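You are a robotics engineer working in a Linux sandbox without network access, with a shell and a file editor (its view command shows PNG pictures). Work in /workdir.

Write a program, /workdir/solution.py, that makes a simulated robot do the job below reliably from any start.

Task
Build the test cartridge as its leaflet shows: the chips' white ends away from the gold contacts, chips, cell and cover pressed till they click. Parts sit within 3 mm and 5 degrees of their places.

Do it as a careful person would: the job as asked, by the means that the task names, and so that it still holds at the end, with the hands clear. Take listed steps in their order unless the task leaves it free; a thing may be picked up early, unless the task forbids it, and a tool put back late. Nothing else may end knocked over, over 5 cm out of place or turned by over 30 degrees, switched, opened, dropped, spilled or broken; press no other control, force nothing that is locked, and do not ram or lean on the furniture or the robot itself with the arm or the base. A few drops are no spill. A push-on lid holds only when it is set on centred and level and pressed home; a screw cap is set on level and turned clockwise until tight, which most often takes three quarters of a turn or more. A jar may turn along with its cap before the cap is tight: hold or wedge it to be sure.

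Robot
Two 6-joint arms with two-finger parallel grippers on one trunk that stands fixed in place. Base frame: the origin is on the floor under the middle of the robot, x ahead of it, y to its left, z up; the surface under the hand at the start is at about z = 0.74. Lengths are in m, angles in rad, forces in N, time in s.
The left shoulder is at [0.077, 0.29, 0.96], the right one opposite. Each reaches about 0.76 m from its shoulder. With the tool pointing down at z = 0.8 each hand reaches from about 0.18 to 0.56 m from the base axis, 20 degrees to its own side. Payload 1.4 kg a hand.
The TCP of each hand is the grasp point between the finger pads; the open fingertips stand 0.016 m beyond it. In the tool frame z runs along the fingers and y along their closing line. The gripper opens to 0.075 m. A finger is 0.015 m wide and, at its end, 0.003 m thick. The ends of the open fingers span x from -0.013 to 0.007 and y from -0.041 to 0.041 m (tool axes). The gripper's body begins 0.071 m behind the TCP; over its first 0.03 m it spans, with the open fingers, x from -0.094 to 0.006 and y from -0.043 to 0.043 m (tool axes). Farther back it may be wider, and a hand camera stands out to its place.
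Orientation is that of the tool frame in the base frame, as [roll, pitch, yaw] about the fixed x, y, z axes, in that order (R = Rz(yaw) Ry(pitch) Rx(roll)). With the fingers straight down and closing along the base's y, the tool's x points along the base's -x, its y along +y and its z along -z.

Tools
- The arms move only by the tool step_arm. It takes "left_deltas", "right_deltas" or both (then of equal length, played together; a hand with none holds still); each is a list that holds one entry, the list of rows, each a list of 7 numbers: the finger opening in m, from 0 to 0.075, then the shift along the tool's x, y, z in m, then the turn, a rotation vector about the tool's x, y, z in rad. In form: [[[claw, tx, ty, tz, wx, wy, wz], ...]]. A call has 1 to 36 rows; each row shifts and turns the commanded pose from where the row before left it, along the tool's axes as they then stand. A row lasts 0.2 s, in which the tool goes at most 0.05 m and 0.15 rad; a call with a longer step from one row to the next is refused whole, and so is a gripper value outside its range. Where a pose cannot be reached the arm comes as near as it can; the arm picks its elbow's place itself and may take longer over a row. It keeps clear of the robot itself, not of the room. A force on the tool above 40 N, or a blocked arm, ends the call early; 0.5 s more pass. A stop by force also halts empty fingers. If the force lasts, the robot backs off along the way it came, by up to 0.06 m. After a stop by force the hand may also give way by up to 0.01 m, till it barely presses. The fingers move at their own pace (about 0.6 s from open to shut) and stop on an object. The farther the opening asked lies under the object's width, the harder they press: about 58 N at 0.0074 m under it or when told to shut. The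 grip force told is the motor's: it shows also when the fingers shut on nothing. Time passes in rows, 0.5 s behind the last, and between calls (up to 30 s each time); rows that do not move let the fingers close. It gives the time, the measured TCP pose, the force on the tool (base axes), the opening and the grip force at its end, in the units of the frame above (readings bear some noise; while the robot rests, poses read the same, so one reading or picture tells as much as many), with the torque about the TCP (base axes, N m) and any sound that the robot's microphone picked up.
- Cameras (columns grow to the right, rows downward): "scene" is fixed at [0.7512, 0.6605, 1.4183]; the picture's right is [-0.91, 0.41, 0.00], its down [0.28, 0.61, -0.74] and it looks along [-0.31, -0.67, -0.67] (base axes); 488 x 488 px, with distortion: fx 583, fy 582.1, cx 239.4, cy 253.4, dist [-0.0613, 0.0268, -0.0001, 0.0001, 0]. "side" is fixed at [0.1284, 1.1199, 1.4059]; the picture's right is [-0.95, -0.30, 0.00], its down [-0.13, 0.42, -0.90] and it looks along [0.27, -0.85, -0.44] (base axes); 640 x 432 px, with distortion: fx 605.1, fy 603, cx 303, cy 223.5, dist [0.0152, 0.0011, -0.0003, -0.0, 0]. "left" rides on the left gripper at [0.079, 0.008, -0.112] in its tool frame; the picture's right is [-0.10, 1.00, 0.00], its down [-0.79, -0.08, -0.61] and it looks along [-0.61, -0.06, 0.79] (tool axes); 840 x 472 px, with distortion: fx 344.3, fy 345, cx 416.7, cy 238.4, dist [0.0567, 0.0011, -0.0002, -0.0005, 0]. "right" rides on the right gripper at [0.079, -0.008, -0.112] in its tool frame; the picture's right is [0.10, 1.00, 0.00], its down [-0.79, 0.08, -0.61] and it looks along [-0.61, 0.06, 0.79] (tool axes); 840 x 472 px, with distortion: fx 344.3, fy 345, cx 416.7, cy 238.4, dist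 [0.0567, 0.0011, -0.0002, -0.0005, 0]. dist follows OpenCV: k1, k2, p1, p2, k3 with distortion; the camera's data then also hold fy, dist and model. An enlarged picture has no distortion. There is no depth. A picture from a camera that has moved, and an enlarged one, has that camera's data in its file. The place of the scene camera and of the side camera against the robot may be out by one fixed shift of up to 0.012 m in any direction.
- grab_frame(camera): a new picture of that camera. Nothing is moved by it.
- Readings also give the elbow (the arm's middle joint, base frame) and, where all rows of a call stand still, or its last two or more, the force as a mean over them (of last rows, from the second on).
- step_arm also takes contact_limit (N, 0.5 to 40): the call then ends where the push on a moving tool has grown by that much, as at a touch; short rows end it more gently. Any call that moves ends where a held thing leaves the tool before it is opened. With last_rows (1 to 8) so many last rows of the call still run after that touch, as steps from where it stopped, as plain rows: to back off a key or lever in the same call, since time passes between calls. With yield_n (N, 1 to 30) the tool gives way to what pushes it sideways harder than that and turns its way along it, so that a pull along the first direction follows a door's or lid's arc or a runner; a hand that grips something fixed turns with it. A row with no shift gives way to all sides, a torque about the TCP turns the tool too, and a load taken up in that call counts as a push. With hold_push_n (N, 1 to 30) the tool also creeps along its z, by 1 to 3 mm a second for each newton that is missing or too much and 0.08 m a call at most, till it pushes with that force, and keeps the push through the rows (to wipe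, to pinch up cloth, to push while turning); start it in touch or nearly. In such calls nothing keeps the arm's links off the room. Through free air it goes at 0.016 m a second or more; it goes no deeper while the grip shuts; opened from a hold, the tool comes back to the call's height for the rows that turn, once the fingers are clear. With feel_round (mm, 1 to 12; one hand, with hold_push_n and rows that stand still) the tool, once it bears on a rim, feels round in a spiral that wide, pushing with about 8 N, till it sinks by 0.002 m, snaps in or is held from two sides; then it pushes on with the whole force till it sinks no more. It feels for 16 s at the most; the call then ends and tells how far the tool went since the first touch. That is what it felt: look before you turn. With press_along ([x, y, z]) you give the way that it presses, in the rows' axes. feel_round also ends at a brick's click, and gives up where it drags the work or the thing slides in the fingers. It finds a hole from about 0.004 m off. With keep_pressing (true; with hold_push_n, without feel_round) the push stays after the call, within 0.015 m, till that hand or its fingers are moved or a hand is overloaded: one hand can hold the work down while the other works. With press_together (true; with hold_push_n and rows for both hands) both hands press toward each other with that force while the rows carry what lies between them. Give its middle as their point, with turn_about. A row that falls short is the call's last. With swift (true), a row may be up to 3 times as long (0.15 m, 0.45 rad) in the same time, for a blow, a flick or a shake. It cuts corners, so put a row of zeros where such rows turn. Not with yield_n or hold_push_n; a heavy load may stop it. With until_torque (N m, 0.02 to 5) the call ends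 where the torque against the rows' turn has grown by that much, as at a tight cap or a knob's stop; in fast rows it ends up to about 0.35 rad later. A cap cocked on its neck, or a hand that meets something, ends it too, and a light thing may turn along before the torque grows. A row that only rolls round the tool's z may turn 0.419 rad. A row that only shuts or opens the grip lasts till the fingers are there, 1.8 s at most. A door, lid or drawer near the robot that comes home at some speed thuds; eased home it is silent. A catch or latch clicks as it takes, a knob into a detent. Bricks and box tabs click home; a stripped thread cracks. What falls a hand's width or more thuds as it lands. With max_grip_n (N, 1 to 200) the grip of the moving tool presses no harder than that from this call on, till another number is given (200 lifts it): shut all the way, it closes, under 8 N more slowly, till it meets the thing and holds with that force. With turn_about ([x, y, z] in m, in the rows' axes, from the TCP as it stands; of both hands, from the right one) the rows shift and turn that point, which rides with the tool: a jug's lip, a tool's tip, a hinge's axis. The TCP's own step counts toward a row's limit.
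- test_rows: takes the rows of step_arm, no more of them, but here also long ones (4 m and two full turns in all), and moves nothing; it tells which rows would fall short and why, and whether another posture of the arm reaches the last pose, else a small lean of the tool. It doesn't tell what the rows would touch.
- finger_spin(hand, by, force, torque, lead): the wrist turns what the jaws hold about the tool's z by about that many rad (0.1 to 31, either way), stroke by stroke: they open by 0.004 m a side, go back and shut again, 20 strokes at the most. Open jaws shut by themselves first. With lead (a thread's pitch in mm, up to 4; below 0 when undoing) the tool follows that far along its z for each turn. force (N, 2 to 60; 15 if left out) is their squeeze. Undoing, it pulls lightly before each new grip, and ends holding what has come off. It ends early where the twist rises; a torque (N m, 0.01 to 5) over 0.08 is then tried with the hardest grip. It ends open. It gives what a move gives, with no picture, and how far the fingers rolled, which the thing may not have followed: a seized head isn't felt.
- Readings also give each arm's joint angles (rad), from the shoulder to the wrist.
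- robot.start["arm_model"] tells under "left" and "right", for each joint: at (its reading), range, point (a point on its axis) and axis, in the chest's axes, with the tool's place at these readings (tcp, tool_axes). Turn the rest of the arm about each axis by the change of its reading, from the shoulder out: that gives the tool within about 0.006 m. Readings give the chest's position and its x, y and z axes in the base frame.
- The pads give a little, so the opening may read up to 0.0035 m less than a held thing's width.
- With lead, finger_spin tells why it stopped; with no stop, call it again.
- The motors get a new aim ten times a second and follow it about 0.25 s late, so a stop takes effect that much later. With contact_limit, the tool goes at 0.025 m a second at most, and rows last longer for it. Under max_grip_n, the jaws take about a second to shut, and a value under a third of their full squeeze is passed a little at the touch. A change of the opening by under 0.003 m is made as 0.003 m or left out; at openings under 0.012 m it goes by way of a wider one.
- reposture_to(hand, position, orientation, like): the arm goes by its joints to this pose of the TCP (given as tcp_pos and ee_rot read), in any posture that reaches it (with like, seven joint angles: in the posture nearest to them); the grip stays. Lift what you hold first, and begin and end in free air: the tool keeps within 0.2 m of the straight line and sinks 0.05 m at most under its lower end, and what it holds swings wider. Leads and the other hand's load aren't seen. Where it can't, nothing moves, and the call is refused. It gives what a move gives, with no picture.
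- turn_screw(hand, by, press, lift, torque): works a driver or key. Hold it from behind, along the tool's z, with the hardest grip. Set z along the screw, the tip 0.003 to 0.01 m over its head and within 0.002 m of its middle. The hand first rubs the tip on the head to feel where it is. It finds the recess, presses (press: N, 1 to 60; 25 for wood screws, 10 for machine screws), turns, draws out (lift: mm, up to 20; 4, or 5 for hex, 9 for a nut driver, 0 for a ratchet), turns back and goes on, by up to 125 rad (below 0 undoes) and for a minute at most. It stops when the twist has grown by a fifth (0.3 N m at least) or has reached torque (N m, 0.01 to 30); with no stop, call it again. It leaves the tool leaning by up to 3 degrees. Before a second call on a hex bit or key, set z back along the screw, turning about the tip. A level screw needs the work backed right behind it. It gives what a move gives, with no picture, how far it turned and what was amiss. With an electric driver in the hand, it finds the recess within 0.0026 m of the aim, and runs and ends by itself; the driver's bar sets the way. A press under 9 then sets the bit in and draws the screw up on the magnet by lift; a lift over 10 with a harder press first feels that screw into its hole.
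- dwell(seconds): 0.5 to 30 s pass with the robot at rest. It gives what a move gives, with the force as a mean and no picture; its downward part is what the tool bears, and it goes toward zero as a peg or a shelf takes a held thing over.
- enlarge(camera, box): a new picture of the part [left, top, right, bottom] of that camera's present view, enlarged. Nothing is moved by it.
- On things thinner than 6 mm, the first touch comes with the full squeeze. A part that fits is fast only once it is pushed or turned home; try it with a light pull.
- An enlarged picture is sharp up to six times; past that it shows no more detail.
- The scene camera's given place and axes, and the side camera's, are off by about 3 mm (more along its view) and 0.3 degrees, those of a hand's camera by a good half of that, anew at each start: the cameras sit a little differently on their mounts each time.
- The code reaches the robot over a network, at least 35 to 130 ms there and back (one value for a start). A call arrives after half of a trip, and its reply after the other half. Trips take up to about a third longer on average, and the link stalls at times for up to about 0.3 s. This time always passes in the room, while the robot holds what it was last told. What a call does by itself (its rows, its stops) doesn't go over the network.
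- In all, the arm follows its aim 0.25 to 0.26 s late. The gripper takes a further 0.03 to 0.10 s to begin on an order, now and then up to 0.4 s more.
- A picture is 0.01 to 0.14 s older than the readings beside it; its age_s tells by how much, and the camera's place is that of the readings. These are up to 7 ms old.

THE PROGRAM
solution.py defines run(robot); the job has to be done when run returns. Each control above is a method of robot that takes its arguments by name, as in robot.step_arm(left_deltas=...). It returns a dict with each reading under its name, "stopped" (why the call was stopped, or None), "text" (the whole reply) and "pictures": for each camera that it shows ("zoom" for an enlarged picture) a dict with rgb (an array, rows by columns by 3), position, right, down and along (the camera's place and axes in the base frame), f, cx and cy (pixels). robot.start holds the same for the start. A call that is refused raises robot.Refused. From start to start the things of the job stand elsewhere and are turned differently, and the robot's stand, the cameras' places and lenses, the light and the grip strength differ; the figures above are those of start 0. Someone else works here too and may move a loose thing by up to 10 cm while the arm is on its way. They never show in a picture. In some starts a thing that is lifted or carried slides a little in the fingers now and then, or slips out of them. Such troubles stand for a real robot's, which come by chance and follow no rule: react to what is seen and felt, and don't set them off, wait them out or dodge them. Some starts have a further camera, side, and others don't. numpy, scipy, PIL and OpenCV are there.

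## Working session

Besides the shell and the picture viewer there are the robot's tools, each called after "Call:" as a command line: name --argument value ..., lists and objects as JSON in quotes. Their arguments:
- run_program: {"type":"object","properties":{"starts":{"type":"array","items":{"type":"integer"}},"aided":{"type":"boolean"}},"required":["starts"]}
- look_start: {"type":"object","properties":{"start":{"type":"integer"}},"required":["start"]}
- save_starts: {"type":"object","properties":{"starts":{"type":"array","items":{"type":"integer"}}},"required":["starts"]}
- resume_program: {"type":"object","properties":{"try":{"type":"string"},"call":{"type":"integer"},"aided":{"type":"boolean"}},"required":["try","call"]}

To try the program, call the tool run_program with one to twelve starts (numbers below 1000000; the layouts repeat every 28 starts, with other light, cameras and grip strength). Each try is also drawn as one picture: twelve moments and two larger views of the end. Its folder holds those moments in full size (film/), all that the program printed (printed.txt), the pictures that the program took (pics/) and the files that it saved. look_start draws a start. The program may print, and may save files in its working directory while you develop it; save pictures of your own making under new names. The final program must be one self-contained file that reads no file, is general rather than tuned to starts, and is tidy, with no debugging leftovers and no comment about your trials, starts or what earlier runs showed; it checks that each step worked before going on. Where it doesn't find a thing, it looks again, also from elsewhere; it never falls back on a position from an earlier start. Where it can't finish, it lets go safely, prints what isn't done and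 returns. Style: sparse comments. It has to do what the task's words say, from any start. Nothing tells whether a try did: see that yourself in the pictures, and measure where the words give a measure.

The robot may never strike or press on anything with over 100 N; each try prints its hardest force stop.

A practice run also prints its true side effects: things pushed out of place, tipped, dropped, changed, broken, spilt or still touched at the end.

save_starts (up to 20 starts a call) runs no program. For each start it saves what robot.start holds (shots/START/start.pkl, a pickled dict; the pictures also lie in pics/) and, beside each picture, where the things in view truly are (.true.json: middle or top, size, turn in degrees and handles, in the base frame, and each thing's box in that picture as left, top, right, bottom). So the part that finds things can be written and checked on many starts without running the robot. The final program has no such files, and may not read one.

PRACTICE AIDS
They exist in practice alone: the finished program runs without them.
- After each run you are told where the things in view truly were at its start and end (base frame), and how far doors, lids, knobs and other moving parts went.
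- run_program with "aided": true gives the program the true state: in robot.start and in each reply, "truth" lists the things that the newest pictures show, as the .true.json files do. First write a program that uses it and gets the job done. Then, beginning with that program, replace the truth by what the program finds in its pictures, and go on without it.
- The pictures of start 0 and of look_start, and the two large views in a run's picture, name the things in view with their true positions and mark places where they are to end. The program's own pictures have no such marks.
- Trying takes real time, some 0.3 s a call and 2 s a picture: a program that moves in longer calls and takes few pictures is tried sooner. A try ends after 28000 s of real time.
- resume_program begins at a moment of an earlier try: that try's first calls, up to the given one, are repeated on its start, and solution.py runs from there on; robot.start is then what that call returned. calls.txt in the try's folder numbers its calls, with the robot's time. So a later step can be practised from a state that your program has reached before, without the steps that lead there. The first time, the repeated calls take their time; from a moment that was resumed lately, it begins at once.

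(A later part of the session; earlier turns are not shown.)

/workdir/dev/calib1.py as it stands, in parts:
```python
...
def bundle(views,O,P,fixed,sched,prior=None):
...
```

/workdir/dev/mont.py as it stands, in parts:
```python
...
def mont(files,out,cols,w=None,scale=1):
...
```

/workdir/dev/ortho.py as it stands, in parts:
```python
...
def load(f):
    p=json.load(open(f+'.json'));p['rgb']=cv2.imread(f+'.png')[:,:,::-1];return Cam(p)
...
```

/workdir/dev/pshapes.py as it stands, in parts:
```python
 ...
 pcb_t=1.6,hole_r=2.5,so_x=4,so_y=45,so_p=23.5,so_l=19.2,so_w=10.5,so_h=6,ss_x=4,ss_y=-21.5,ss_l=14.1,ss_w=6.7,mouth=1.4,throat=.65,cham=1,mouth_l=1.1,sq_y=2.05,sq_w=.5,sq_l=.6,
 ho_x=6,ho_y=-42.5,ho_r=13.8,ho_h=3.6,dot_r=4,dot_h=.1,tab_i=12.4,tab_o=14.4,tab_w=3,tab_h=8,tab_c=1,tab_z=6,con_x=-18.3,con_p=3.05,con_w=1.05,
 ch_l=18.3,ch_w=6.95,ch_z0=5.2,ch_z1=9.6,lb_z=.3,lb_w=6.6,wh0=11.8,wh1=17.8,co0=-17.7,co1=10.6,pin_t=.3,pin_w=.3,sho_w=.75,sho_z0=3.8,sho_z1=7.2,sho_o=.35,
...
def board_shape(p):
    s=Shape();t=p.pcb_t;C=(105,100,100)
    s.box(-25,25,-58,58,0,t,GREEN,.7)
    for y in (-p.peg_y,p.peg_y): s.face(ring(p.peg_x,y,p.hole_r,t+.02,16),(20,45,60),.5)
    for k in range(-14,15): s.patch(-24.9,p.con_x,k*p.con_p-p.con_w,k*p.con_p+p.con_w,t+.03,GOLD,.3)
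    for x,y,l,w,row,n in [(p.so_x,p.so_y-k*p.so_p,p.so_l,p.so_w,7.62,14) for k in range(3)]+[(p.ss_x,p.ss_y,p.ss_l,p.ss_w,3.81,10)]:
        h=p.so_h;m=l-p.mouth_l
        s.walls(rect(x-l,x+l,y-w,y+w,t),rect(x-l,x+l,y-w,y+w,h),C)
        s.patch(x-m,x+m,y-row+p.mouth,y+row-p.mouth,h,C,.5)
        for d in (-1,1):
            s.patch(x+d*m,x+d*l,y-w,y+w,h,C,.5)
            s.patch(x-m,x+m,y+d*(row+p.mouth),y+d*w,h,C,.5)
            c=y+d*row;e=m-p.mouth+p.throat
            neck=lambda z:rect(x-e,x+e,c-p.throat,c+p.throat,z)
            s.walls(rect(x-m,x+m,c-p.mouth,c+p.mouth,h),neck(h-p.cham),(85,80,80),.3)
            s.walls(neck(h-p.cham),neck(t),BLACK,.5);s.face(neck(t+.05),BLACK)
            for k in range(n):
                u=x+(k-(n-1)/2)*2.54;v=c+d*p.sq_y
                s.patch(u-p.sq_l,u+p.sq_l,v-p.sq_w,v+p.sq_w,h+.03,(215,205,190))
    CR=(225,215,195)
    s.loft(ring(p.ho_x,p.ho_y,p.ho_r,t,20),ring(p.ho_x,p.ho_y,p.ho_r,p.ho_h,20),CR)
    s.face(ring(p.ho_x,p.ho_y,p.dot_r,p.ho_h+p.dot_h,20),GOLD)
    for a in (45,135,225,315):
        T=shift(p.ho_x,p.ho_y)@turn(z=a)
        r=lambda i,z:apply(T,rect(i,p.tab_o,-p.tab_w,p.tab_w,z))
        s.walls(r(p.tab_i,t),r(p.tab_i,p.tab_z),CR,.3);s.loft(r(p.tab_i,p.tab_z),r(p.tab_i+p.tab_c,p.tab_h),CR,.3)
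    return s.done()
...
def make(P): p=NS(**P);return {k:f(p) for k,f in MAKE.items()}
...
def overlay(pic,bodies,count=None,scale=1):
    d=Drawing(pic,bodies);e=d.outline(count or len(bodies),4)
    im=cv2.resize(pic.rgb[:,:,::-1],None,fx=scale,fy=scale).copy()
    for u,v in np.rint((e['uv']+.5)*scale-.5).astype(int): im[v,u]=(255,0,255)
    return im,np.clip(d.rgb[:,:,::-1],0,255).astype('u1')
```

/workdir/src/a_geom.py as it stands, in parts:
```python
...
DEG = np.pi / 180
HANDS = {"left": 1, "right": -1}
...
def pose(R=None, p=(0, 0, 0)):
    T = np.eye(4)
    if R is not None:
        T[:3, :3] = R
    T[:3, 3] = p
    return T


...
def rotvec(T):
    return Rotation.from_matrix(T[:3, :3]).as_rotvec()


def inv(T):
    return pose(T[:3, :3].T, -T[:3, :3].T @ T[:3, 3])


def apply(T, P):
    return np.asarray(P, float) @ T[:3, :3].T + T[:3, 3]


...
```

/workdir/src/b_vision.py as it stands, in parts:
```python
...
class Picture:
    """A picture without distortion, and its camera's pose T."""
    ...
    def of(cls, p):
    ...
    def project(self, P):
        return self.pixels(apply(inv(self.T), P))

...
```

```bash
cd /workdir && cat dev/calib2.py; cat show.py; cat dev/mont.py; cat shots/0/pics/000_scene.true.json | head -c 3000; ls shots/0 shots/0/pics
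```

```text
from calib1 import *
views,O,P=pickle.load(open('/workdir/dev/views1.pkl','rb'))
P.update(tab_w=3.2,tab_h=10.3,tab_i=12.6,tab_o=15,tab_c=1.2,tab_z=8,lo_w=3.27,llb_w=3.0,cv_lip=10,cv_open=48,ce_b=.55,ce_h=5,pl_z=.05,ce_r=12.25,mat_t=.7,kit_h=10.5,mat_in=.4)
O['logic']=shift(480,-105,757.8)
views=[v for i,v in enumerate(views) if i!=6]
bundle(views,O,P,['slot_y'],[2,2,1.5,1,1,.5,.5,.3],dict(P))
pickle.dump((views,O,P),open('/workdir/dev/views2.pkl','wb'))
for v in views:
    if 'mount' in v:
        h=v['cam'];R=v['read']@v['mount'];T=v['T']@v['mount']
        q=v['e']['q'][h]
        print(h,q,'err',gap(R,T),'dq',(joints_for(h,T)-joints_for(h,R))/DEG)
import sys,pickle,cv2
from mont import mont
# show.py rundir cols width idx...
L=[e for e in pickle.load(open(sys.argv[1]+'/log.pkl','rb')) if e['kind']=='pic']
idx=[int(a) for a in sys.argv[4:]] or range(len(L))
ims=[]
for i in idx:
    im=L[i]['p']['rgb'][:,:,::-1].copy();cv2.putText(im,f"{i} {L[i]['tag']}",(5,22),0,.8,(255,0,255),2);ims.append(im)
mont(ims,'view/a.png',int(sys.argv[2]),int(sys.argv[3]) or None)
print(len(L))
import sys,cv2,numpy as np
def mont(files,out,cols,w=None,scale=1):
    ims=[cv2.imread(f) if isinstance(f,str) else f for f in files]
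    if w: ims=[cv2.resize(i,(w,int(i.shape[0]*w/i.shape[1])),interpolation=cv2.INTER_AREA if w<i.shape[1] else cv2.INTER_CUBIC) for i in ims]
    H=max(i.shape[0] for i in ims);W=max(i.shape[1] for i in ims)
    rows=(len(ims)+cols-1)//cols
    M=np.zeros((rows*H,cols*W,3),np.uint8)
    for k,i in enumerate(ims):
        M[k//cols*H:k//cols*H+i.shape[0],k%cols*W:k%cols*W+i.shape[1]]=i
    cv2.imwrite(out,M)
if __name__=='__main__':
    mont(sys.argv[4:],sys.argv[1],int(sys.argv[2]),int(sys.argv[3]) or None)
{"time_s": 0.0, "things": [{"name": "cartridge board", "centre": [0.573, 0.205, 0.767], "size": [0.116, 0.05, 0.008], "yaw": -90.0, "tilt": 0, "foot_top_z": [0.763, 0.771], "box": [182, 327, 248, 402]}, {"name": "program chip", "centre": [0.508, 0.334, 0.745], "size": [0.016, 0.037, 0.01], "yaw": 136.0, "tilt": 0, "foot_top_z": [0.74, 0.75], "box": [290, 414, 310, 442]}, {"name": "picture chip", "centre": [0.398, -0.062, 0.745], "size": [0.016, 0.037, 0.01], "yaw": -159.0, "tilt": 180, "foot_top_z": [0.74, 0.75], "box": [237, 217, 256, 234]}, {"name": "memory chip", "centre": [0.401, 0.173, 0.745], "size": [0.016, 0.037, 0.01], "yaw": 10.0, "tilt": 180, "foot_top_z": [0.74, 0.75], "box": [299, 305, 322, 327]}, {"name": "logic chip", "centre": [0.48, -0.105, 0.763], "size": [0.008, 0.026, 0.01], "yaw": -90.0, "tilt": 0, "foot_top_z": [0.758, 0.768], "box": [187, 211, 202, 218]}, {"name": "coin cell", "centre": [0.48, -0.175, 0.763], "size": [0.024, 0.024, 0.005], "yaw": -90.0, "tilt": 0, "foot_top_z": [0.761, 0.766], "box": [174, 189, 187, 198]}, {"name": "cartridge cover", "centre": [0.591, -0.155, 0.761], "size": [0.124, 0.058, 0.02], "yaw": -45.0, "tilt": 0, "foot_top_z": [0.751, 0.77], "box": [87, 196, 165, 239]}, {"name": "cartridge bottom shell", "centre": [0.51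, 0.02, 0.757], "size": [0.124, 0.058, 0.013], "yaw": -90.0, "tilt": 0, "foot_top_z": [0.751, 0.764], "box": [176, 241, 238, 300]}, {"name": "cartridge kit board", "centre": [0.525, 0.02, 0.751], "size": [0.56, 0.2, 0.023], "yaw": -90.0, "tilt": 0, "foot_top_z": [0.74, 0.763], "box": [94, 169, 341, 442]}]}shots/0:
pics
start.pkl

shots/0/pics:
000_left.json
000_left.png
000_left.true.json
000_right.json
000_right.png
000_right.true.json
000_scene.json
000_scene.png
000_scene.true.json
000_side.json
000_side.png
000_side.true.json
```

View /workdir/start0/pics/000_scene.png

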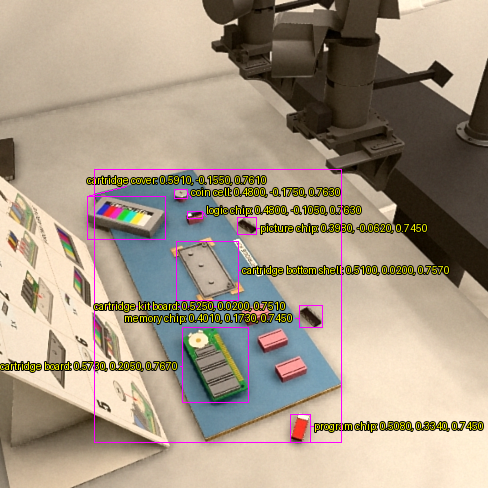

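```bash
cd /workdir && python -c "
import pickle
L=[e for e in pickle.load(open('runs/007_start0/log.pkl','rb')) if e['kind']=='pic']
print([(i,e['cam'],e['tag']) for i,e in enumerate(L)])
v,O,P=pickle.load(open('dev/views2.pkl','rb'));print({k:round(float(x),2) for k,x in P.items()})
"; rm -f view/a.png; python show.py runs/007_start0 2 700 0 2 3 4 7 8
```

```text
[(0, 'left', 'fing'), (1, 'right', 'fing'), (2, 'left', 'wide'), (3, 'left', 'pcb'), (4, 'left', 'holder'), (5, 'left', 'foam'), (6, 'left', 'wide'), (7, 'left', 'pcb'), (8, 'left', 'holder'), (9, 'left', 'wide'), (10, 'left', 'pcb'), (11, 'left', 'holder'), (12, 'left', 'wide'), (13, 'left', 'red'), (14, 'left', 'wide'), (15, 'left', 'red'), (16, 'left', 'wide'), (17, 'left', 'red'), (18, 'left', 'wide'), (19, 'left', 'red'), (20, 'left', 'wide'), (21, 'left', 'back'), (22, 'left', 'foam'), (23, 'left', 'wide'), (24, 'left', 'back'), (25, 'left', 'wide'), (26, 'left', 'back'), (27, 'left', 'foam'), (28, 'left', 'wide'), (29, 'left', 'shell'), (30, 'left', 'peg'), (31, 'left', 'wide'), (32, 'left', 'shell'), (33, 'left', 'peg'), (34, 'left', 'wide'), (35, 'left', 'shell'), (36, 'left', 'peg'), (37, 'right', 'wide'), (38, 'right', 'logic'), (39, 'right', 'cell'), (40, 'right', 'wide'), (41, 'right', 'logic'), (42, 'right', 'cell'), (43, 'right', 'wide'), (44, 'right', 'logic'), (45, 'right', 'cell'), (46, 'right', 'wide'), (47, 'right', 'cover'), (48, 'right', 'wide'), (49, 'right', 'cover'), (50, 'right', 'wide'), (51, 'right', 'shell'), (52, 'right', 'wide'), (53, 'right', 'shell'), (54, 'scene', 'wide'), (55, 'scene', 'kit'), (56, 'scene', 'pcb'), (57, 'scene', 'shell'), (58, 'scene', 'cover'), (59, 'scene', 'foam'), (60, 'scene', 'logic'), (61, 'side', 'wide'), (62, 'side', 'kit'), (63, 'side', 'pcb'), (64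, 'side', 'shell'), (65, 'side', 'cover'), (66, 'side', 'foam'), (67, 'side', 'logic')]
68Traceback (most recent call last):
  File "<string>", line 5, in <module>
    v,O,P=pickle.load(open('dev/views2.pkl','rb'));print({k:round(float(x),2) for k,x in P.items()})
          ~~~~~~~~~~~^^^^^^^^^^^^^^^^^^^^^^^^^^^^^
ModuleNotFoundError: No module named 'pshapes'
```

View /workdir/view/a.png

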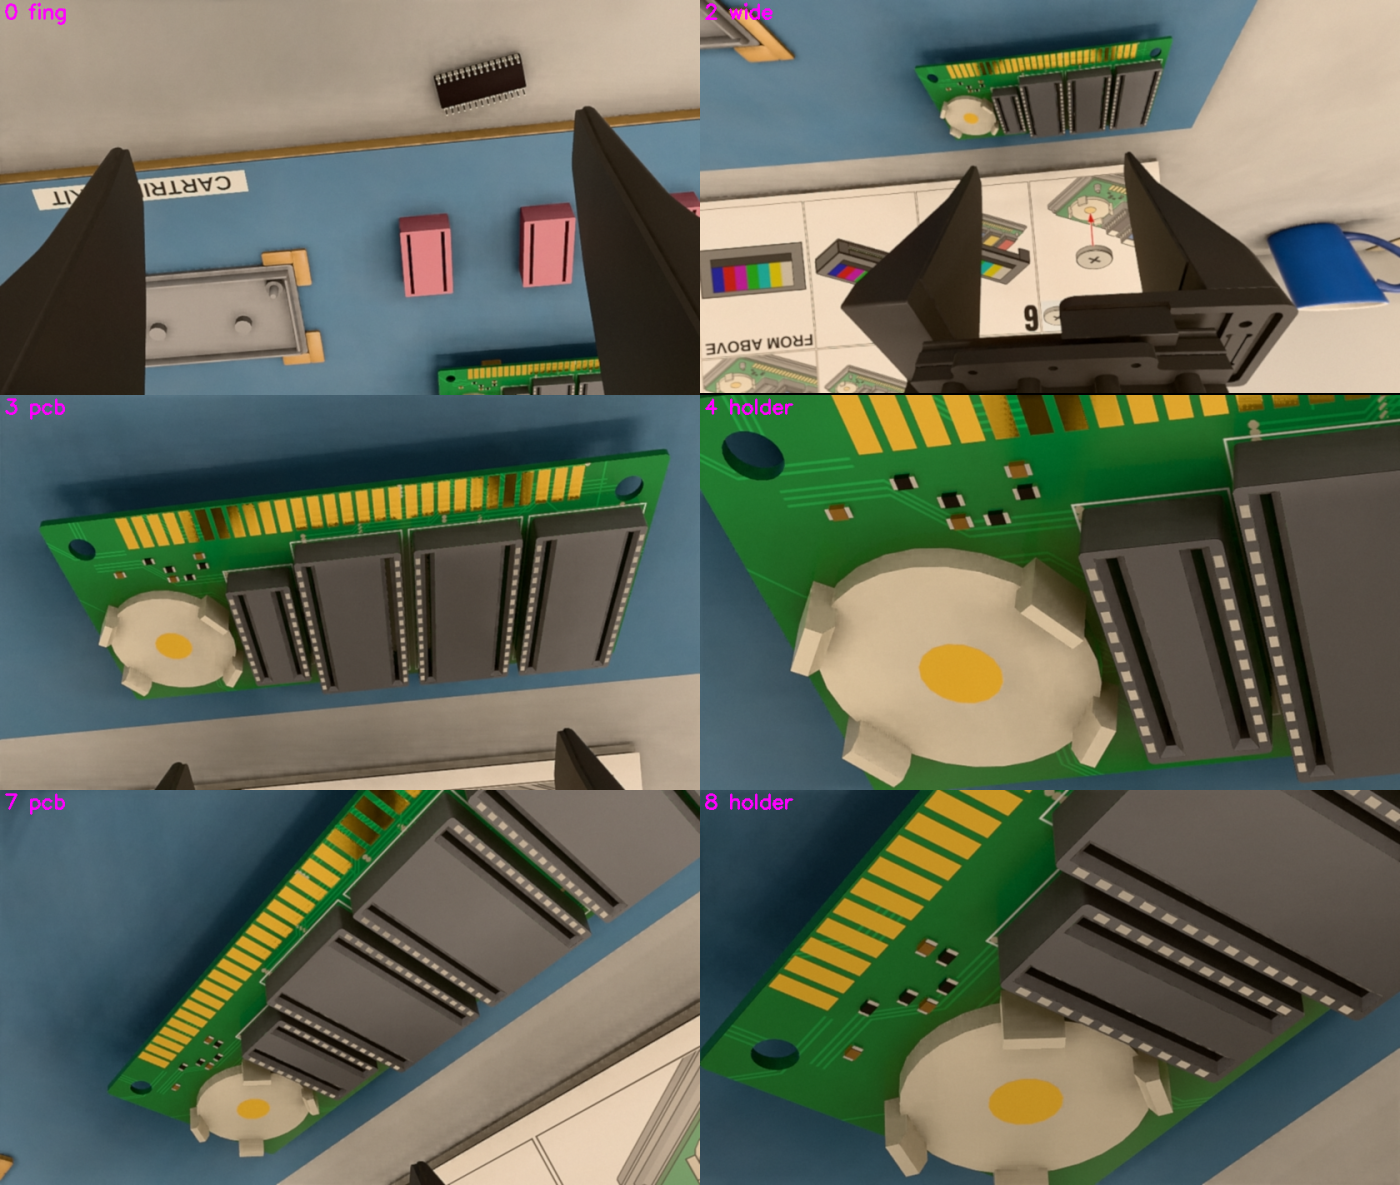

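```bash
cd /workdir/dev
cat calib1.py; python -c "
from pshapes import *
v,O,P=pickle.load(open('views2.pkl','rb'));print({k:round(float(x),2) for k,x in P.items()})
for n in range(6):
    s=pickle.load(open(f'/workdir/shots/{n}/start.pkl','rb'))
    for h in HANDS:
        R=pose(Rotation.from_euler('xyz',s[h+'_ee_rot']).as_matrix(),np.array(s[h+'_tcp_pos'])*1000)
        p=s['pictures'][h];M=inv(R)@Picture.of(p).T
        print(n,h,M[:3,3],rotvec(M)/DEG,p['f'],p['cx'],p['cy'],p['rgb'].shape,s[h+'_gripper_width'])
print(s.keys())
"; cd ..; rm -f view/a.png; python show.py runs/007_start0 1 1200 0 1
```

```text
from pshapes import *
from mont import mont
def bundle(views,O,P,fixed,sched,prior=None):
    names=list(O);keys=[k for k in P if k not in fixed];nv=len(views)
    O0={k:v.copy() for k,v in O.items()};prior=prior or P0
    for it,rad in enumerate(sched):
        S=make(P);dV={}
        for j,k in enumerate(keys):
            S2=make({**P,k:P[k]+.01})
            for n in names:
                d=(S2[n].quads-S[n].quads)/.01
                if np.abs(d).max()>0: dV.setdefault(n,[]).append((j,d))
        N=6*nv+6*len(names)+len(keys);rows=[]
        for vi,v in enumerate(views):
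            others=hand_bodies(v['T']@v['mount'],75) if 'mount' in v else []
            for pic in v['pics']:
                pic.T=v['T'];dist=160 if 'mount' in v else 900
                sc=min(1,11/(rad*pic.fx/dist));part=pic.cut((0,0),(pic.w,pic.h),sc)
                e=match_edges(part,[(S[n],O[n]) for n in names],others,12,7)
                if e is None: continue
                J=np.zeros((len(e['P']),N))
                piv=v['T'][:3,3]
                J[:,6*vi:6*vi+6]=-np.c_[e['pull'],np.cross(e['P']-piv,e['pull'])*DEG]
                for bi,n in enumerate(names):
                    m=e['body']==bi
                    J[m,6*nv+6*bi:6*nv+6*bi+6]=np.c_[e['pull'][m],np.cross(e['P'][m]-O[n][:3,3],e['pull'][m])*DEG]
                    t=e['t'][m][:,None];pl=e['pull'][m]@O[n][:3,:3]
                    for j,d in dV.get(n,[]):
                        dp=d[e['index'][m],e['corner'][m]]*(1-t)+d[e['index'][m],(e['corner'][m]+1)%4]*t
                        J[m,6*nv+6*len(names)+j]=(dp*pl).sum(1)
                rows.append((J,e['like'],e['weight']*(1 if pic.fx>500 else .5),e['body']))
        J,like,wt,body=(np.concatenate(x) for x in zip(*rows))
        K=np.zeros(N);g=np.zeros(N);K[:6*nv]=.01
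        for bi,n in enumerate(names):
            s=np.array({'kit':[1e-4]*6,'shell':[.3,.3,1e-3,1e-3,1e-3,.1],'board':[.3,.3,.2,.01,.01,.1],'cell':[1,1,.01,.01,.01,5],'logic':[1,1,.5,.5,.5,1]}.get(n,[2,2,.3,.1,.1,2] if n!='cover' else [2,2,.01,.1,.1,2]))
            sl=slice(6*nv+6*bi,6*nv+6*bi+6);K[sl]=10/s**2;g[sl]=gap(O[n],O0[n])
        K[-len(keys):]=3;g[-len(keys):]=[prior[k]-P[k] for k in keys]
        d=np.zeros(N)
        for width in (5,3,2,1.5,1.2):
            off,good=best_offsets(like,J@d,width*1.5)
            w=wt*(good.clip(.4,1)-.4)/.6/(1+((off-J@d)/width)**2)**2
            H=(J.T*w)@J+np.diag(K);d=np.linalg.solve(H,(J.T*w)@off+K*g)
        r=off-J@d;hit=(good>.6)&(abs(r)<1.5)
        print(it,len(r),'rms',np.sqrt((w*r*r).sum()/w.sum()).round(2),{n:round((hit*wt)[body==i].sum()/max(1,wt[body==i].sum()),2).item() for i,n in enumerate(names)},flush=True)
        for vi,v in enumerate(views): v['T']=nudged(v['T'],d[6*vi:6*vi+6])
        for bi,n in enumerate(names): O[n]=nudged(O[n],d[6*nv+6*bi:6*nv+6*bi+6])
        for j,k in enumerate(keys): P[k]+=d[-len(keys)+j]
    sd=np.sqrt(np.diag(np.linalg.inv(H)))[-len(keys):]
    print(', '.join(f'{k}={P[k]:.2f}'+('?' if s>.1 else '') for k,s in zip(keys,sd)))
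    for n in names: print(n,O[n][:3,3],rotvec(O[n])/DEG)
if __name__=='__main__':
    views,O=pickle.load(open('/workdir/dev/views.pkl','rb'));P=dict(P0)
    bundle(views,O,P,['slot_y'],[4,4,3,2,2,1.5,1,1,.5,.5,.3])
    pickle.dump((views,O,P),open('/workdir/dev/views1.pkl','wb'))
    S=make(P);ims=[]
    for vi,pi in ((1,2),(5,1),(10,2),(14,1),(17,1),(7,2),(13,2),(9,1)):
        pic=views[vi]['pics'][pi];pic.T=views[vi]['T'];ims.append(overlay(pic,[(S[k],O[k]) for k in O])[0])
    mont(ims,'/workdir/view/a.png',2)
{'kit_h': 10.01, 'mat_t': 1.3, 'mat_in': 0.32, 'foam_l': 18.67, 'foam_w': 11.1, 'foam_h': 12.12, 'foam_y': 124.81, 'foam_p': 54.92, 'foam_x': -44.77, 'slot_y': 7.62, 'slot_w': 0.8, 'slot_l': 17.31, 'lfoam_l': 13.67, 'lfoam_w': 7.32, 'lab_x0': -96.67, 'lab_x1': -85.43, 'lab_y': 48.26, 'jig_xo': 36.38, 'jig_xi': 29.41, 'jig_xe': 15.36, 'jig_yo': 69.41, 'jig_yi': 62.35, 'jig_ye': 48.29, 'jig_h': 2.44, 'stand_r': 9.58, 'stand_h': 9.99, 'rail_y': 29.97, 'rail_w': 4.96, 'rail_l': 20.0, 'sh_t': 2.76, 'sh_l': 62.01, 'sh_w': 29.03, 'rim_xo': 25.71, 'rim_xi': 24.61, 'rim_yo': 58.74, 'rim_yi': 57.63, 'rim_h': 7.15, 'rim_ch': 0.66, 'rim_cz': 4.99, 'post_h': 7.02, 'post_r': 4.18, 'p1x': 4.02, 'p1y': 32.97, 'p2x': 4.05, 'p2y': -10.04, 'p3x': 10.11, 'p3y': -42.05, 'peg_x': -18.97, 'peg_y': 51.99, 'peg_r': 2.23, 'peg_r2': 1.4, 'peg_z': 10.21, 'peg_h': 13.21, 'base_r': 4.19, 'pcb_t': 1.69, 'hole_r': 2.55, 'so_x': 3.97, 'so_y': 44.99, 'so_p': 22.99, 'so_l': 18.98, 'so_w': 10.27, 'so_h': 7.35, 'ss_x': 3.98, 'ss_y': -19.49, 'ss_l': 13.91, 'ss_w': 6.42, 'mouth': 1.33, 'throat': 0.49, 'cham': 0.84, 'mouth_l': 0.77, 'sq_y': 1.9, 'sq_w': 0.42, 'sq_l': 0.67, 'ho_x': 5.98, 'ho_y': -41.99, 'ho_r': 13.61, 'ho_h': 4.11, 'dot_r': 4.01, 'dot_h': 0.02, 'tab_i': 13.42, 'tab_o': 15.2, 'tab_w':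 1.37, 'tab_h': 7.75, 'tab_c': 1.14, 'tab_z': 7.71, 'con_x': -17.99, 'con_p': 3.0, 'con_w': 1.08, 'ch_l': 18.25, 'ch_w': 7.14, 'ch_z0': 5.6, 'ch_z1': 9.6, 'lb_z': 0.39, 'lb_w': 6.82, 'wh0': 11.5, 'wh1': 17.66, 'co0': -17.45, 'co1': 10.24, 'pin_t': 0.29, 'pin_w': 0.33, 'sho_w': 0.75, 'sho_z0': 5.17, 'sho_z1': 7.73, 'sho_o': 0.29, 'lo_l': 13.19, 'lo_w': 3.34, 'lwh0': 6.43, 'lwh1': 12.56, 'llb_w': 2.96, 'ce_r': 12.32, 'ce_h': 4.7, 'ce_b': 0.12, 'pl_l': 4.55, 'pl_w': 0.84, 'pl_z': 0.33, 'cv_l': 62.06, 'cv_w': 29.02, 'cv_h': 19.13, 'cv_lip': 9.97, 'cv_open': 47.99, 'cl_x0': -16.88, 'cl_x1': 22.99, 'cl_xm': -7.01, 'cl_y': 47.98, 'cl_z': 0.55}
0 left [  78.22    8.95 -112.75] [-28.43 -31.4   91.8 ] 344.3 416.7 238.4 (472, 840, 3) 0.0749
0 right [  78.5    -7.67 -112.71] [-30.61 -27.74  81.1 ] 344.3 416.7 238.4 (472, 840, 3) 0.0749
1 left [  79.04    6.97 -112.67] [-28.45 -31.39  91.83] 344.3 416.7 238.4 (472, 840, 3) 0.0749
1 right [  79.38   -7.98 -112.52] [-30.51 -27.69  81.16] 344.3 416.7 238.4 (472, 840, 3) 0.0749
2 left [  78.01    8.05 -112.65] [-28.56 -31.35  91.75] 344.3 416.7 238.4 (472, 840, 3) 0.075
2 right [  78.9    -7.92 -112.84] [-30.66 -27.72  81.1 ] 344.3 416.7 238.4 (472, 840, 3) 0.075
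3 left [  79.39    9.12 -112.81] [-28.44 -31.49  91.76] 344.3 416.7 238.4 (472, 840, 3) 0.075
3 right [  78.48   -7.58 -112.93] [-30.53 -27.75  81.13] 344.3 416.7 238.4 (472, 840, 3) 0.075
4 left [  78.09    7.11 -112.84] [-28.33 -31.43  91.8 ] 344.3 416.7 238.4 (472, 840, 3) 0.075
4 right [  79.14   -8.45 -112.94] [-30.5  -27.68  81.17] 344.3 416.7 238.4 (472, 840, 3) 0.075
5 left [  78.69    6.48 -112.75] [-28.3  -31.37  91.67] 344.3 416.7 238.4 (472, 840, 3) 0.075
5 right [  79.33   -7.77 -112.81] [-30.39 -27.7   81.04] 344.3 416.7 238.4 (472, 840, 3) 0.075
dict_keys(['stopped', 'text', 'time_s', 'left_tcp_pos', 'left_ee_rot', 'left_wrist_force', 'left_ft_torque', 'left_gripper_width', 'left_grip_force', 'left_joint angles', 'left_elbow', 'right_tcp_pos', 'right_ee_rot', 'right_wrist_force', 'right_ft_torque', 'right_gripper_width', 'right_grip_force', 'right_joint angles', 'right_elbow', 'chest position', 'chest axes', 'pictures', 'arm_model'])
68
```

View /workdir/view/a.png

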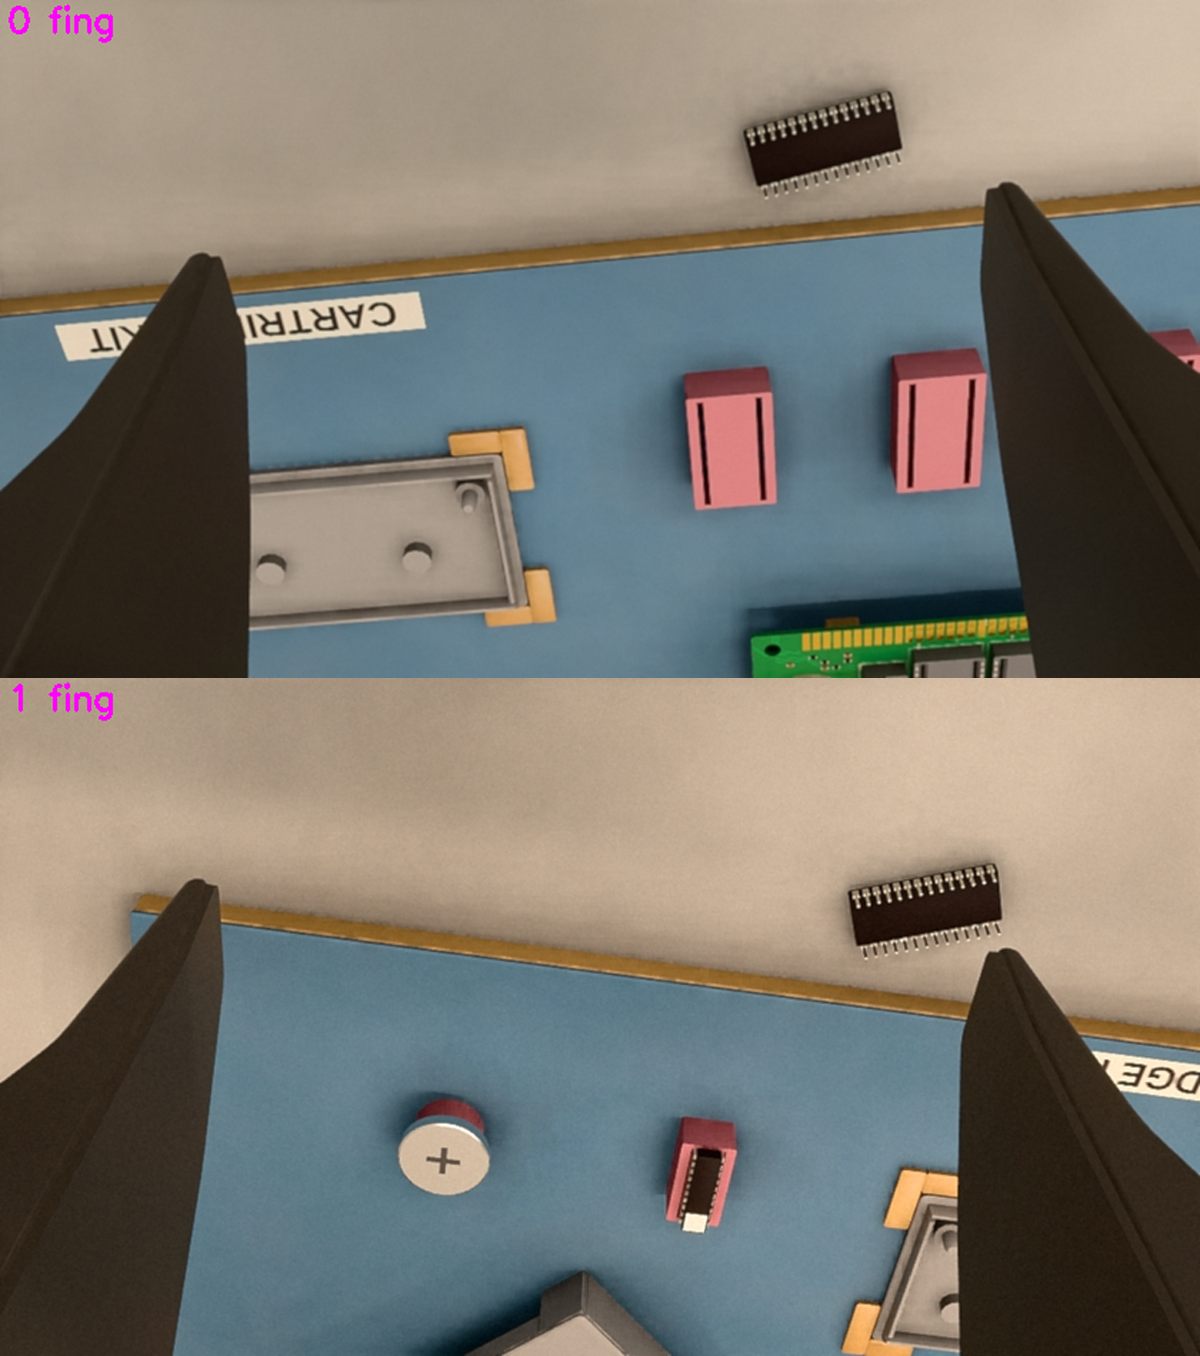

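```bash
cd /workdir/dev && cat > fing0.py <<'E'
from pshapes import *
import matplotlib
def readpose(s,h): return pose(Rotation.from_euler('xyz',s[h+'_ee_rot']).as_matrix(),np.array(s[h+'_tcp_pos'])*1000)
E
python -c "import matplotlib" ; cat > fing0.py <<'E'
from pshapes import *
from mont import mont
def readpose(s,h): return pose(Rotation.from_euler('xyz',s[h+'_ee_rot']).as_matrix(),np.array(s[h+'_tcp_pos'])*1000)
def warp(pic,P):
    uv=pic.project(P).astype('f4');return cv2.remap(pic.rgb,uv[...,0],uv[...,1],cv2.INTER_LINEAR).astype('f4')
if __name__=='__main__':
    k=10
    ims=[]
    for h in HANDS:
      for d in (-1,1):
        A=[];B=[]
        for n in range(40):
            s=pickle.load(open(f'/workdir/shots/{n}/start.pkl','rb'))
            pic=Picture.of(s['pictures'][h]);pic.T=inv(readpose(s,h))@pic.T
            X,Z=np.meshgrid(np.arange(-30,15,1/k),np.arange(22,-25,-1/k))
            A.append(warp(pic,np.stack([X,0*X+d*37.5,Z],-1)))
            Y,Z=np.meshgrid(np.arange(-5,15,1/k),np.arange(22,-25,-1/k))
            B.append(warp(pic,np.stack([0*Y+7,d*(37.5+Y),Z],-1)))
        im=np.hstack([np.median(A,0),np.median(B,0)])[:,:,::-1].astype('u1').copy()
        im=(255*(im/255.)**.6).astype('u1')
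        for x in range(0,650,50): im[::3,x]=(0,0,255)
        for z in range(20,470,50): im[z,::3]=(0,0,255)
        im[60,::2]=(0,255,0);im[::2,370]=(0,255,0);im[::2,500]=(0,255,0)
        ims.append(im)
    mont(ims,'/workdir/view/a.png',2)
E
rm -f ../view/a.png; python fing0.py
```

```text
Traceback (most recent call last):
  File "<string>", line 1, in <module>
    import matplotlib
ModuleNotFoundError: No module named 'matplotlib'
```

View /workdir/view/a.png

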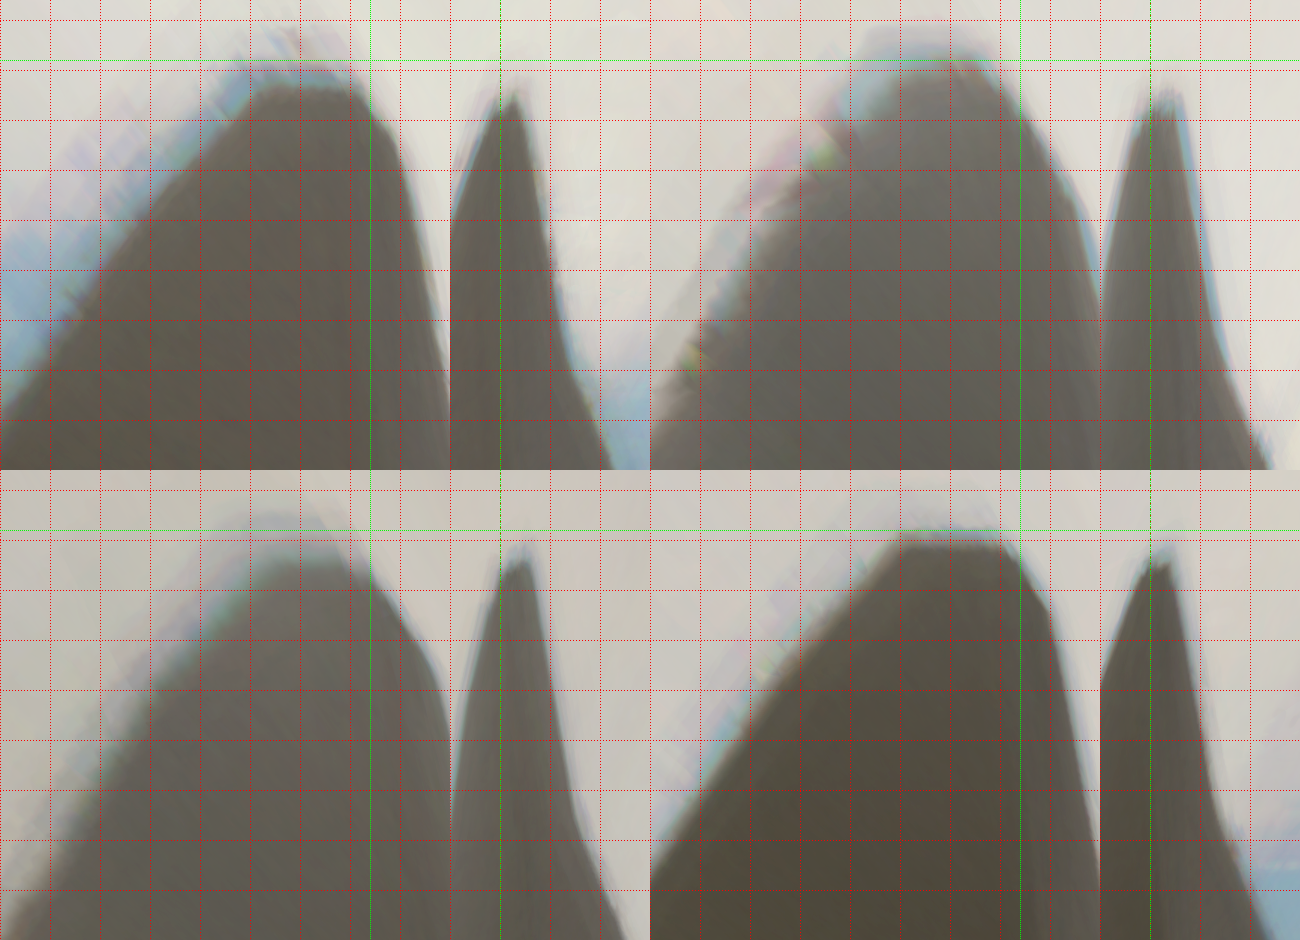

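```bash
cd /workdir/dev && cat > tab.py <<'E'
from pshapes import *
from mont import mont
views,O,P=pickle.load(open('views2.pkl','rb'))
P.update(tab_w=3.0,tab_h=9.6,tab_i=12.6,tab_o=14.6,tab_c=1.0,tab_z=8.4)
for a in sys.argv[1:]: k,v=a.split('=');P[k]=float(v)
S=make(P);ims=[]
for vi in (0,1,2):
    pic=views[vi]['pics'][2];pic.T=views[vi]['T']
    c=pic.project(apply(O['board'],[6,-42,5]))
    part=pic.cut(c-[230,170],c+[230,170])
    im,r=overlay(part,[(S['board'],O['board'])],scale=1.4)
    ims+=[im,cv2.resize(r,im.shape[1::-1])]
mont(ims,'/workdir/view/a.png',2)
E
rm -f ../view/a.png; python tab.py
```

```text
(no output)
```

View /workdir/view/a.png

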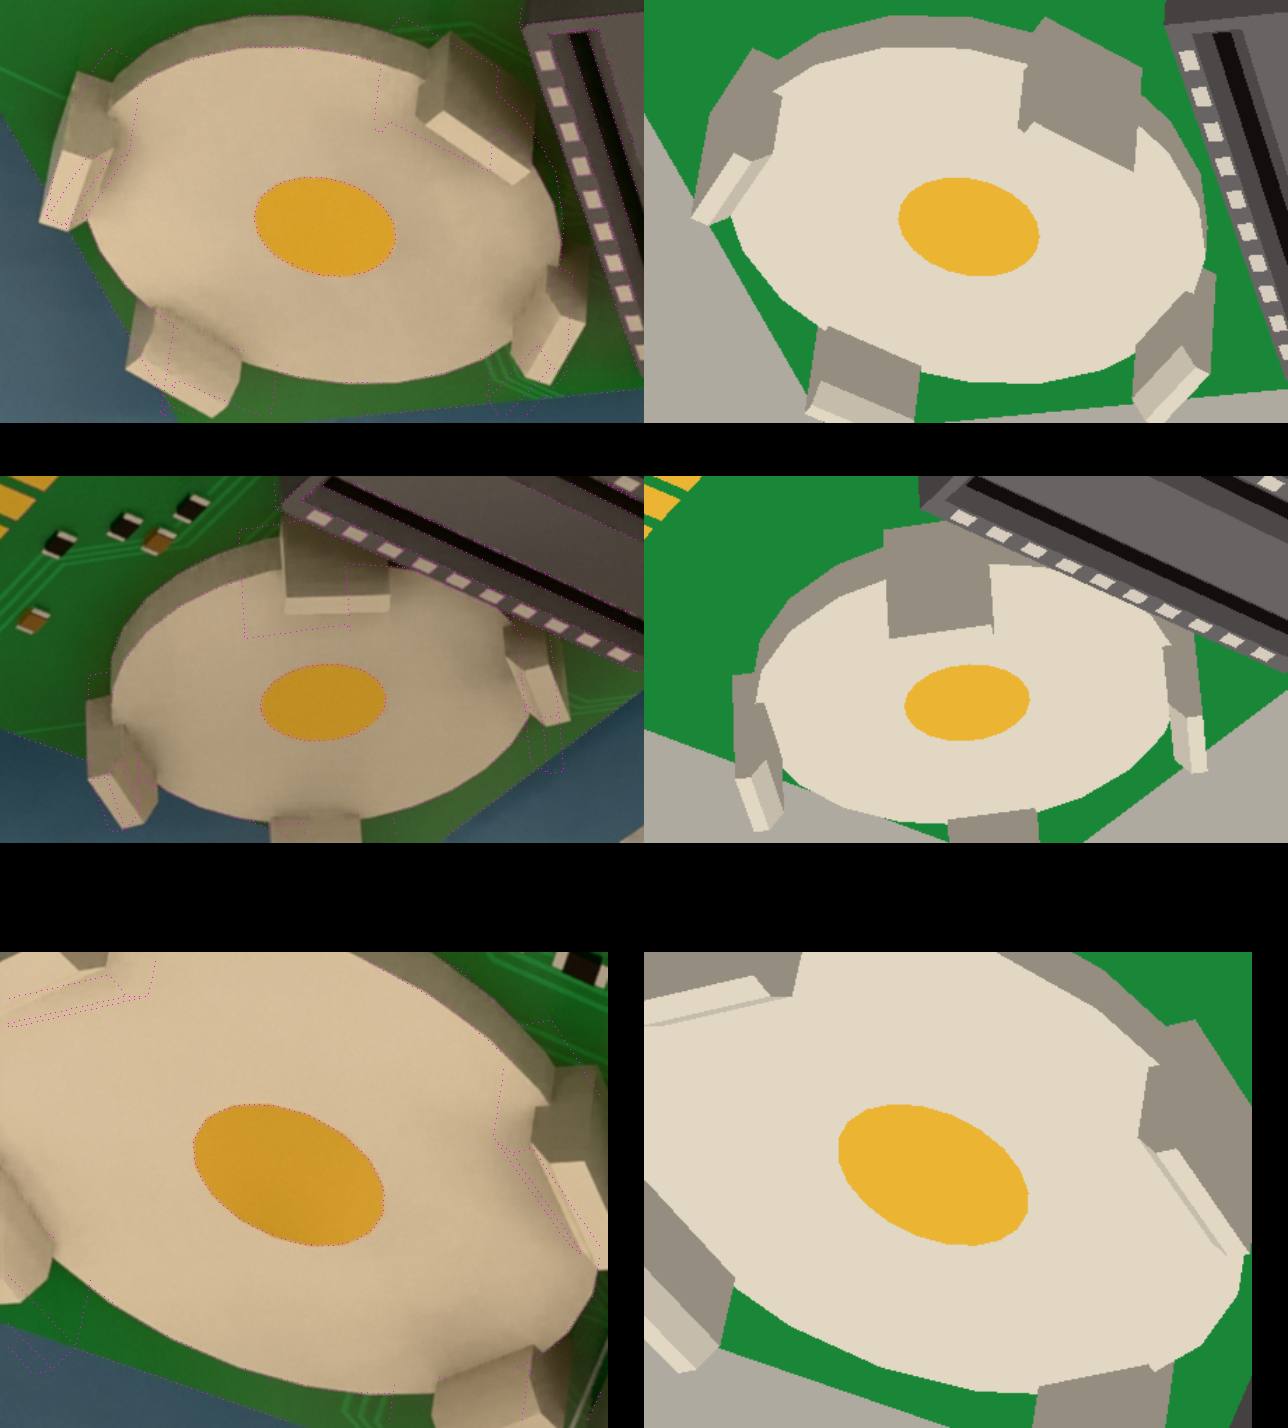

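```bash
cd /workdir/dev && sed -i 's/for a in (45,135,225,315):/for a in (p.tab_a,180-p.tab_a,180+p.tab_a,-p.tab_a):/; s/tab_z=6,/tab_z=6,tab_a=35,/' pshapes.py && cat > calib3.py <<'E'
from calib1 import *
views,O,P=pickle.load(open('/workdir/dev/views2.pkl','rb'))
P.update(tab_w=2.6,tab_h=8.9,tab_i=12.5,tab_o=14.6,tab_c=1.1,tab_z=7.3,tab_a=35)
bundle(views,O,P,['slot_y'],[1,1,.5,.5,.3],dict(P))
pickle.dump((views,O,P),open('/workdir/dev/views3.pkl','wb'))
E
python calib3.py; sed -i 's/views2/views3/; /^P.update/d' tab.py; rm -f ../view/a.png; python tab.py
```

```text
0 87477 rms 0.32 {'kit': 0.86, 'shell': 0.78, 'board': 0.83, 'red': 0.78, 'blue': 0.8, 'yellow': 0.73, 'logic': 0.57, 'cell': 0.83, 'cover': 0.82}
1 87537 rms 0.32 {'kit': 0.86, 'shell': 0.78, 'board': 0.83, 'red': 0.78, 'blue': 0.8, 'yellow': 0.73, 'logic': 0.58, 'cell': 0.85, 'cover': 0.82}
2 89235 rms 0.33 {'kit': 0.86, 'shell': 0.78, 'board': 0.83, 'red': 0.78, 'blue': 0.8, 'yellow': 0.73, 'logic': 0.58, 'cell': 0.84, 'cover': 0.82}
3 89075 rms 0.33 {'kit': 0.86, 'shell': 0.78, 'board': 0.83, 'red': 0.78, 'blue': 0.79, 'yellow': 0.73, 'logic': 0.57, 'cell': 0.85, 'cover': 0.82}
4 89115 rms 0.33 {'kit': 0.86, 'shell': 0.78, 'board': 0.83, 'red': 0.78, 'blue': 0.8, 'yellow': 0.73, 'logic': 0.56, 'cell': 0.85, 'cover': 0.82}
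kit_h=9.96, mat_t=1.31, mat_in=0.34, foam_l=18.66, foam_w=11.10, foam_h=12.11, foam_y=124.79, foam_p=54.92, foam_x=-44.75, slot_w=0.80, slot_l=17.31, lfoam_l=13.66, lfoam_w=7.32, lab_x0=-96.64, lab_x1=-85.41, lab_y=48.24, jig_xo=36.38, jig_xi=29.40, jig_xe=15.36, jig_yo=69.41, jig_yi=62.34, jig_ye=48.29, jig_h=2.44, stand_r=9.57, stand_h=9.98?, rail_y=29.96?, rail_w=4.94?, rail_l=20.01?, sh_t=2.76, sh_l=62.00, sh_w=29.03, rim_xo=25.70, rim_xi=24.60, rim_yo=58.75, rim_yi=57.62, rim_h=7.15, rim_ch=0.68, rim_cz=4.68, post_h=7.02, post_r=4.18, p1x=4.02, p1y=32.97, p2x=4.05, p2y=-10.04, p3x=10.10, p3y=-42.05, peg_x=-18.98, peg_y=51.98, peg_r=2.23, peg_r2=1.40, peg_z=10.23, peg_h=13.21, base_r=4.19, pcb_t=1.67, hole_r=2.55, so_x=3.97, so_y=44.98, so_p=22.99, so_l=18.98, so_w=10.27, so_h=7.33, ss_x=3.98, ss_y=-19.48, ss_l=13.91, ss_w=6.42, mouth=1.33, throat=0.49, cham=0.84, mouth_l=0.77, sq_y=1.90, sq_w=0.42, sq_l=0.67, ho_x=5.98, ho_y=-41.98, ho_r=13.61, ho_h=4.09, dot_r=4.01, dot_h=0.02, tab_i=12.79?, tab_o=15.09, tab_w=2.11, tab_h=9.32, tab_c=0.43?, tab_z=7.50?, con_x=-17.99, con_p=3.00, con_w=1.08, ch_l=18.25, ch_w=7.14, ch_z0=5.60, ch_z1=9.60, lb_z=0.38, lb_w=6.82, wh0=11.50, wh1=17.65, co0=-17.45, co1=10.24, pin_t=0.29, pin_w=0.33, sho_w=0.75, sho_z0=5.17, sho_z1=7.73, sho_o=0.30, lo_l=13.19, lo_w=3.34, lwh0=6.43, lwh1=12.56, llb_w=2.96, ce_r=12.31, ce_h=4.66, ce_b=0.08, pl_l=4.54, pl_w=0.84, pl_z=0.38, cv_l=62.06, cv_w=29.01, cv_h=19.11, cv_lip=9.93?, cv_open=47.98?, cl_x0=-16.88, cl_x1=22.98, cl_xm=-7.01, cl_y=47.98, cl_z=0.55, tab_a=36.02?
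kit [525.  20. 751.] [-0.  0. -0.]
shell [510.02  20.01 751.  ] [ 0.   -0.   -0.03]
board [572.96 204.8  763.14] [ 0.   -0.    0.05]
red [508.26 333.54 740.14] [  -0.01   -0.04 -133.94]
blue [401.7  172.37 750.24] [-115.19 -138.3     0.05]
yellow [397.82 -62.32 749.81] [ 148.25 -102.09   -0.01]
logic [ 480.   -105.05  757.82] [-0.11 -0.08  0.04]
cell [ 479.94 -175.04  761.  ] [ 0.   0.  -0.1]
cover [ 590.9  -155.03  751.  ] [ 0.07 -0.05 44.61]
```

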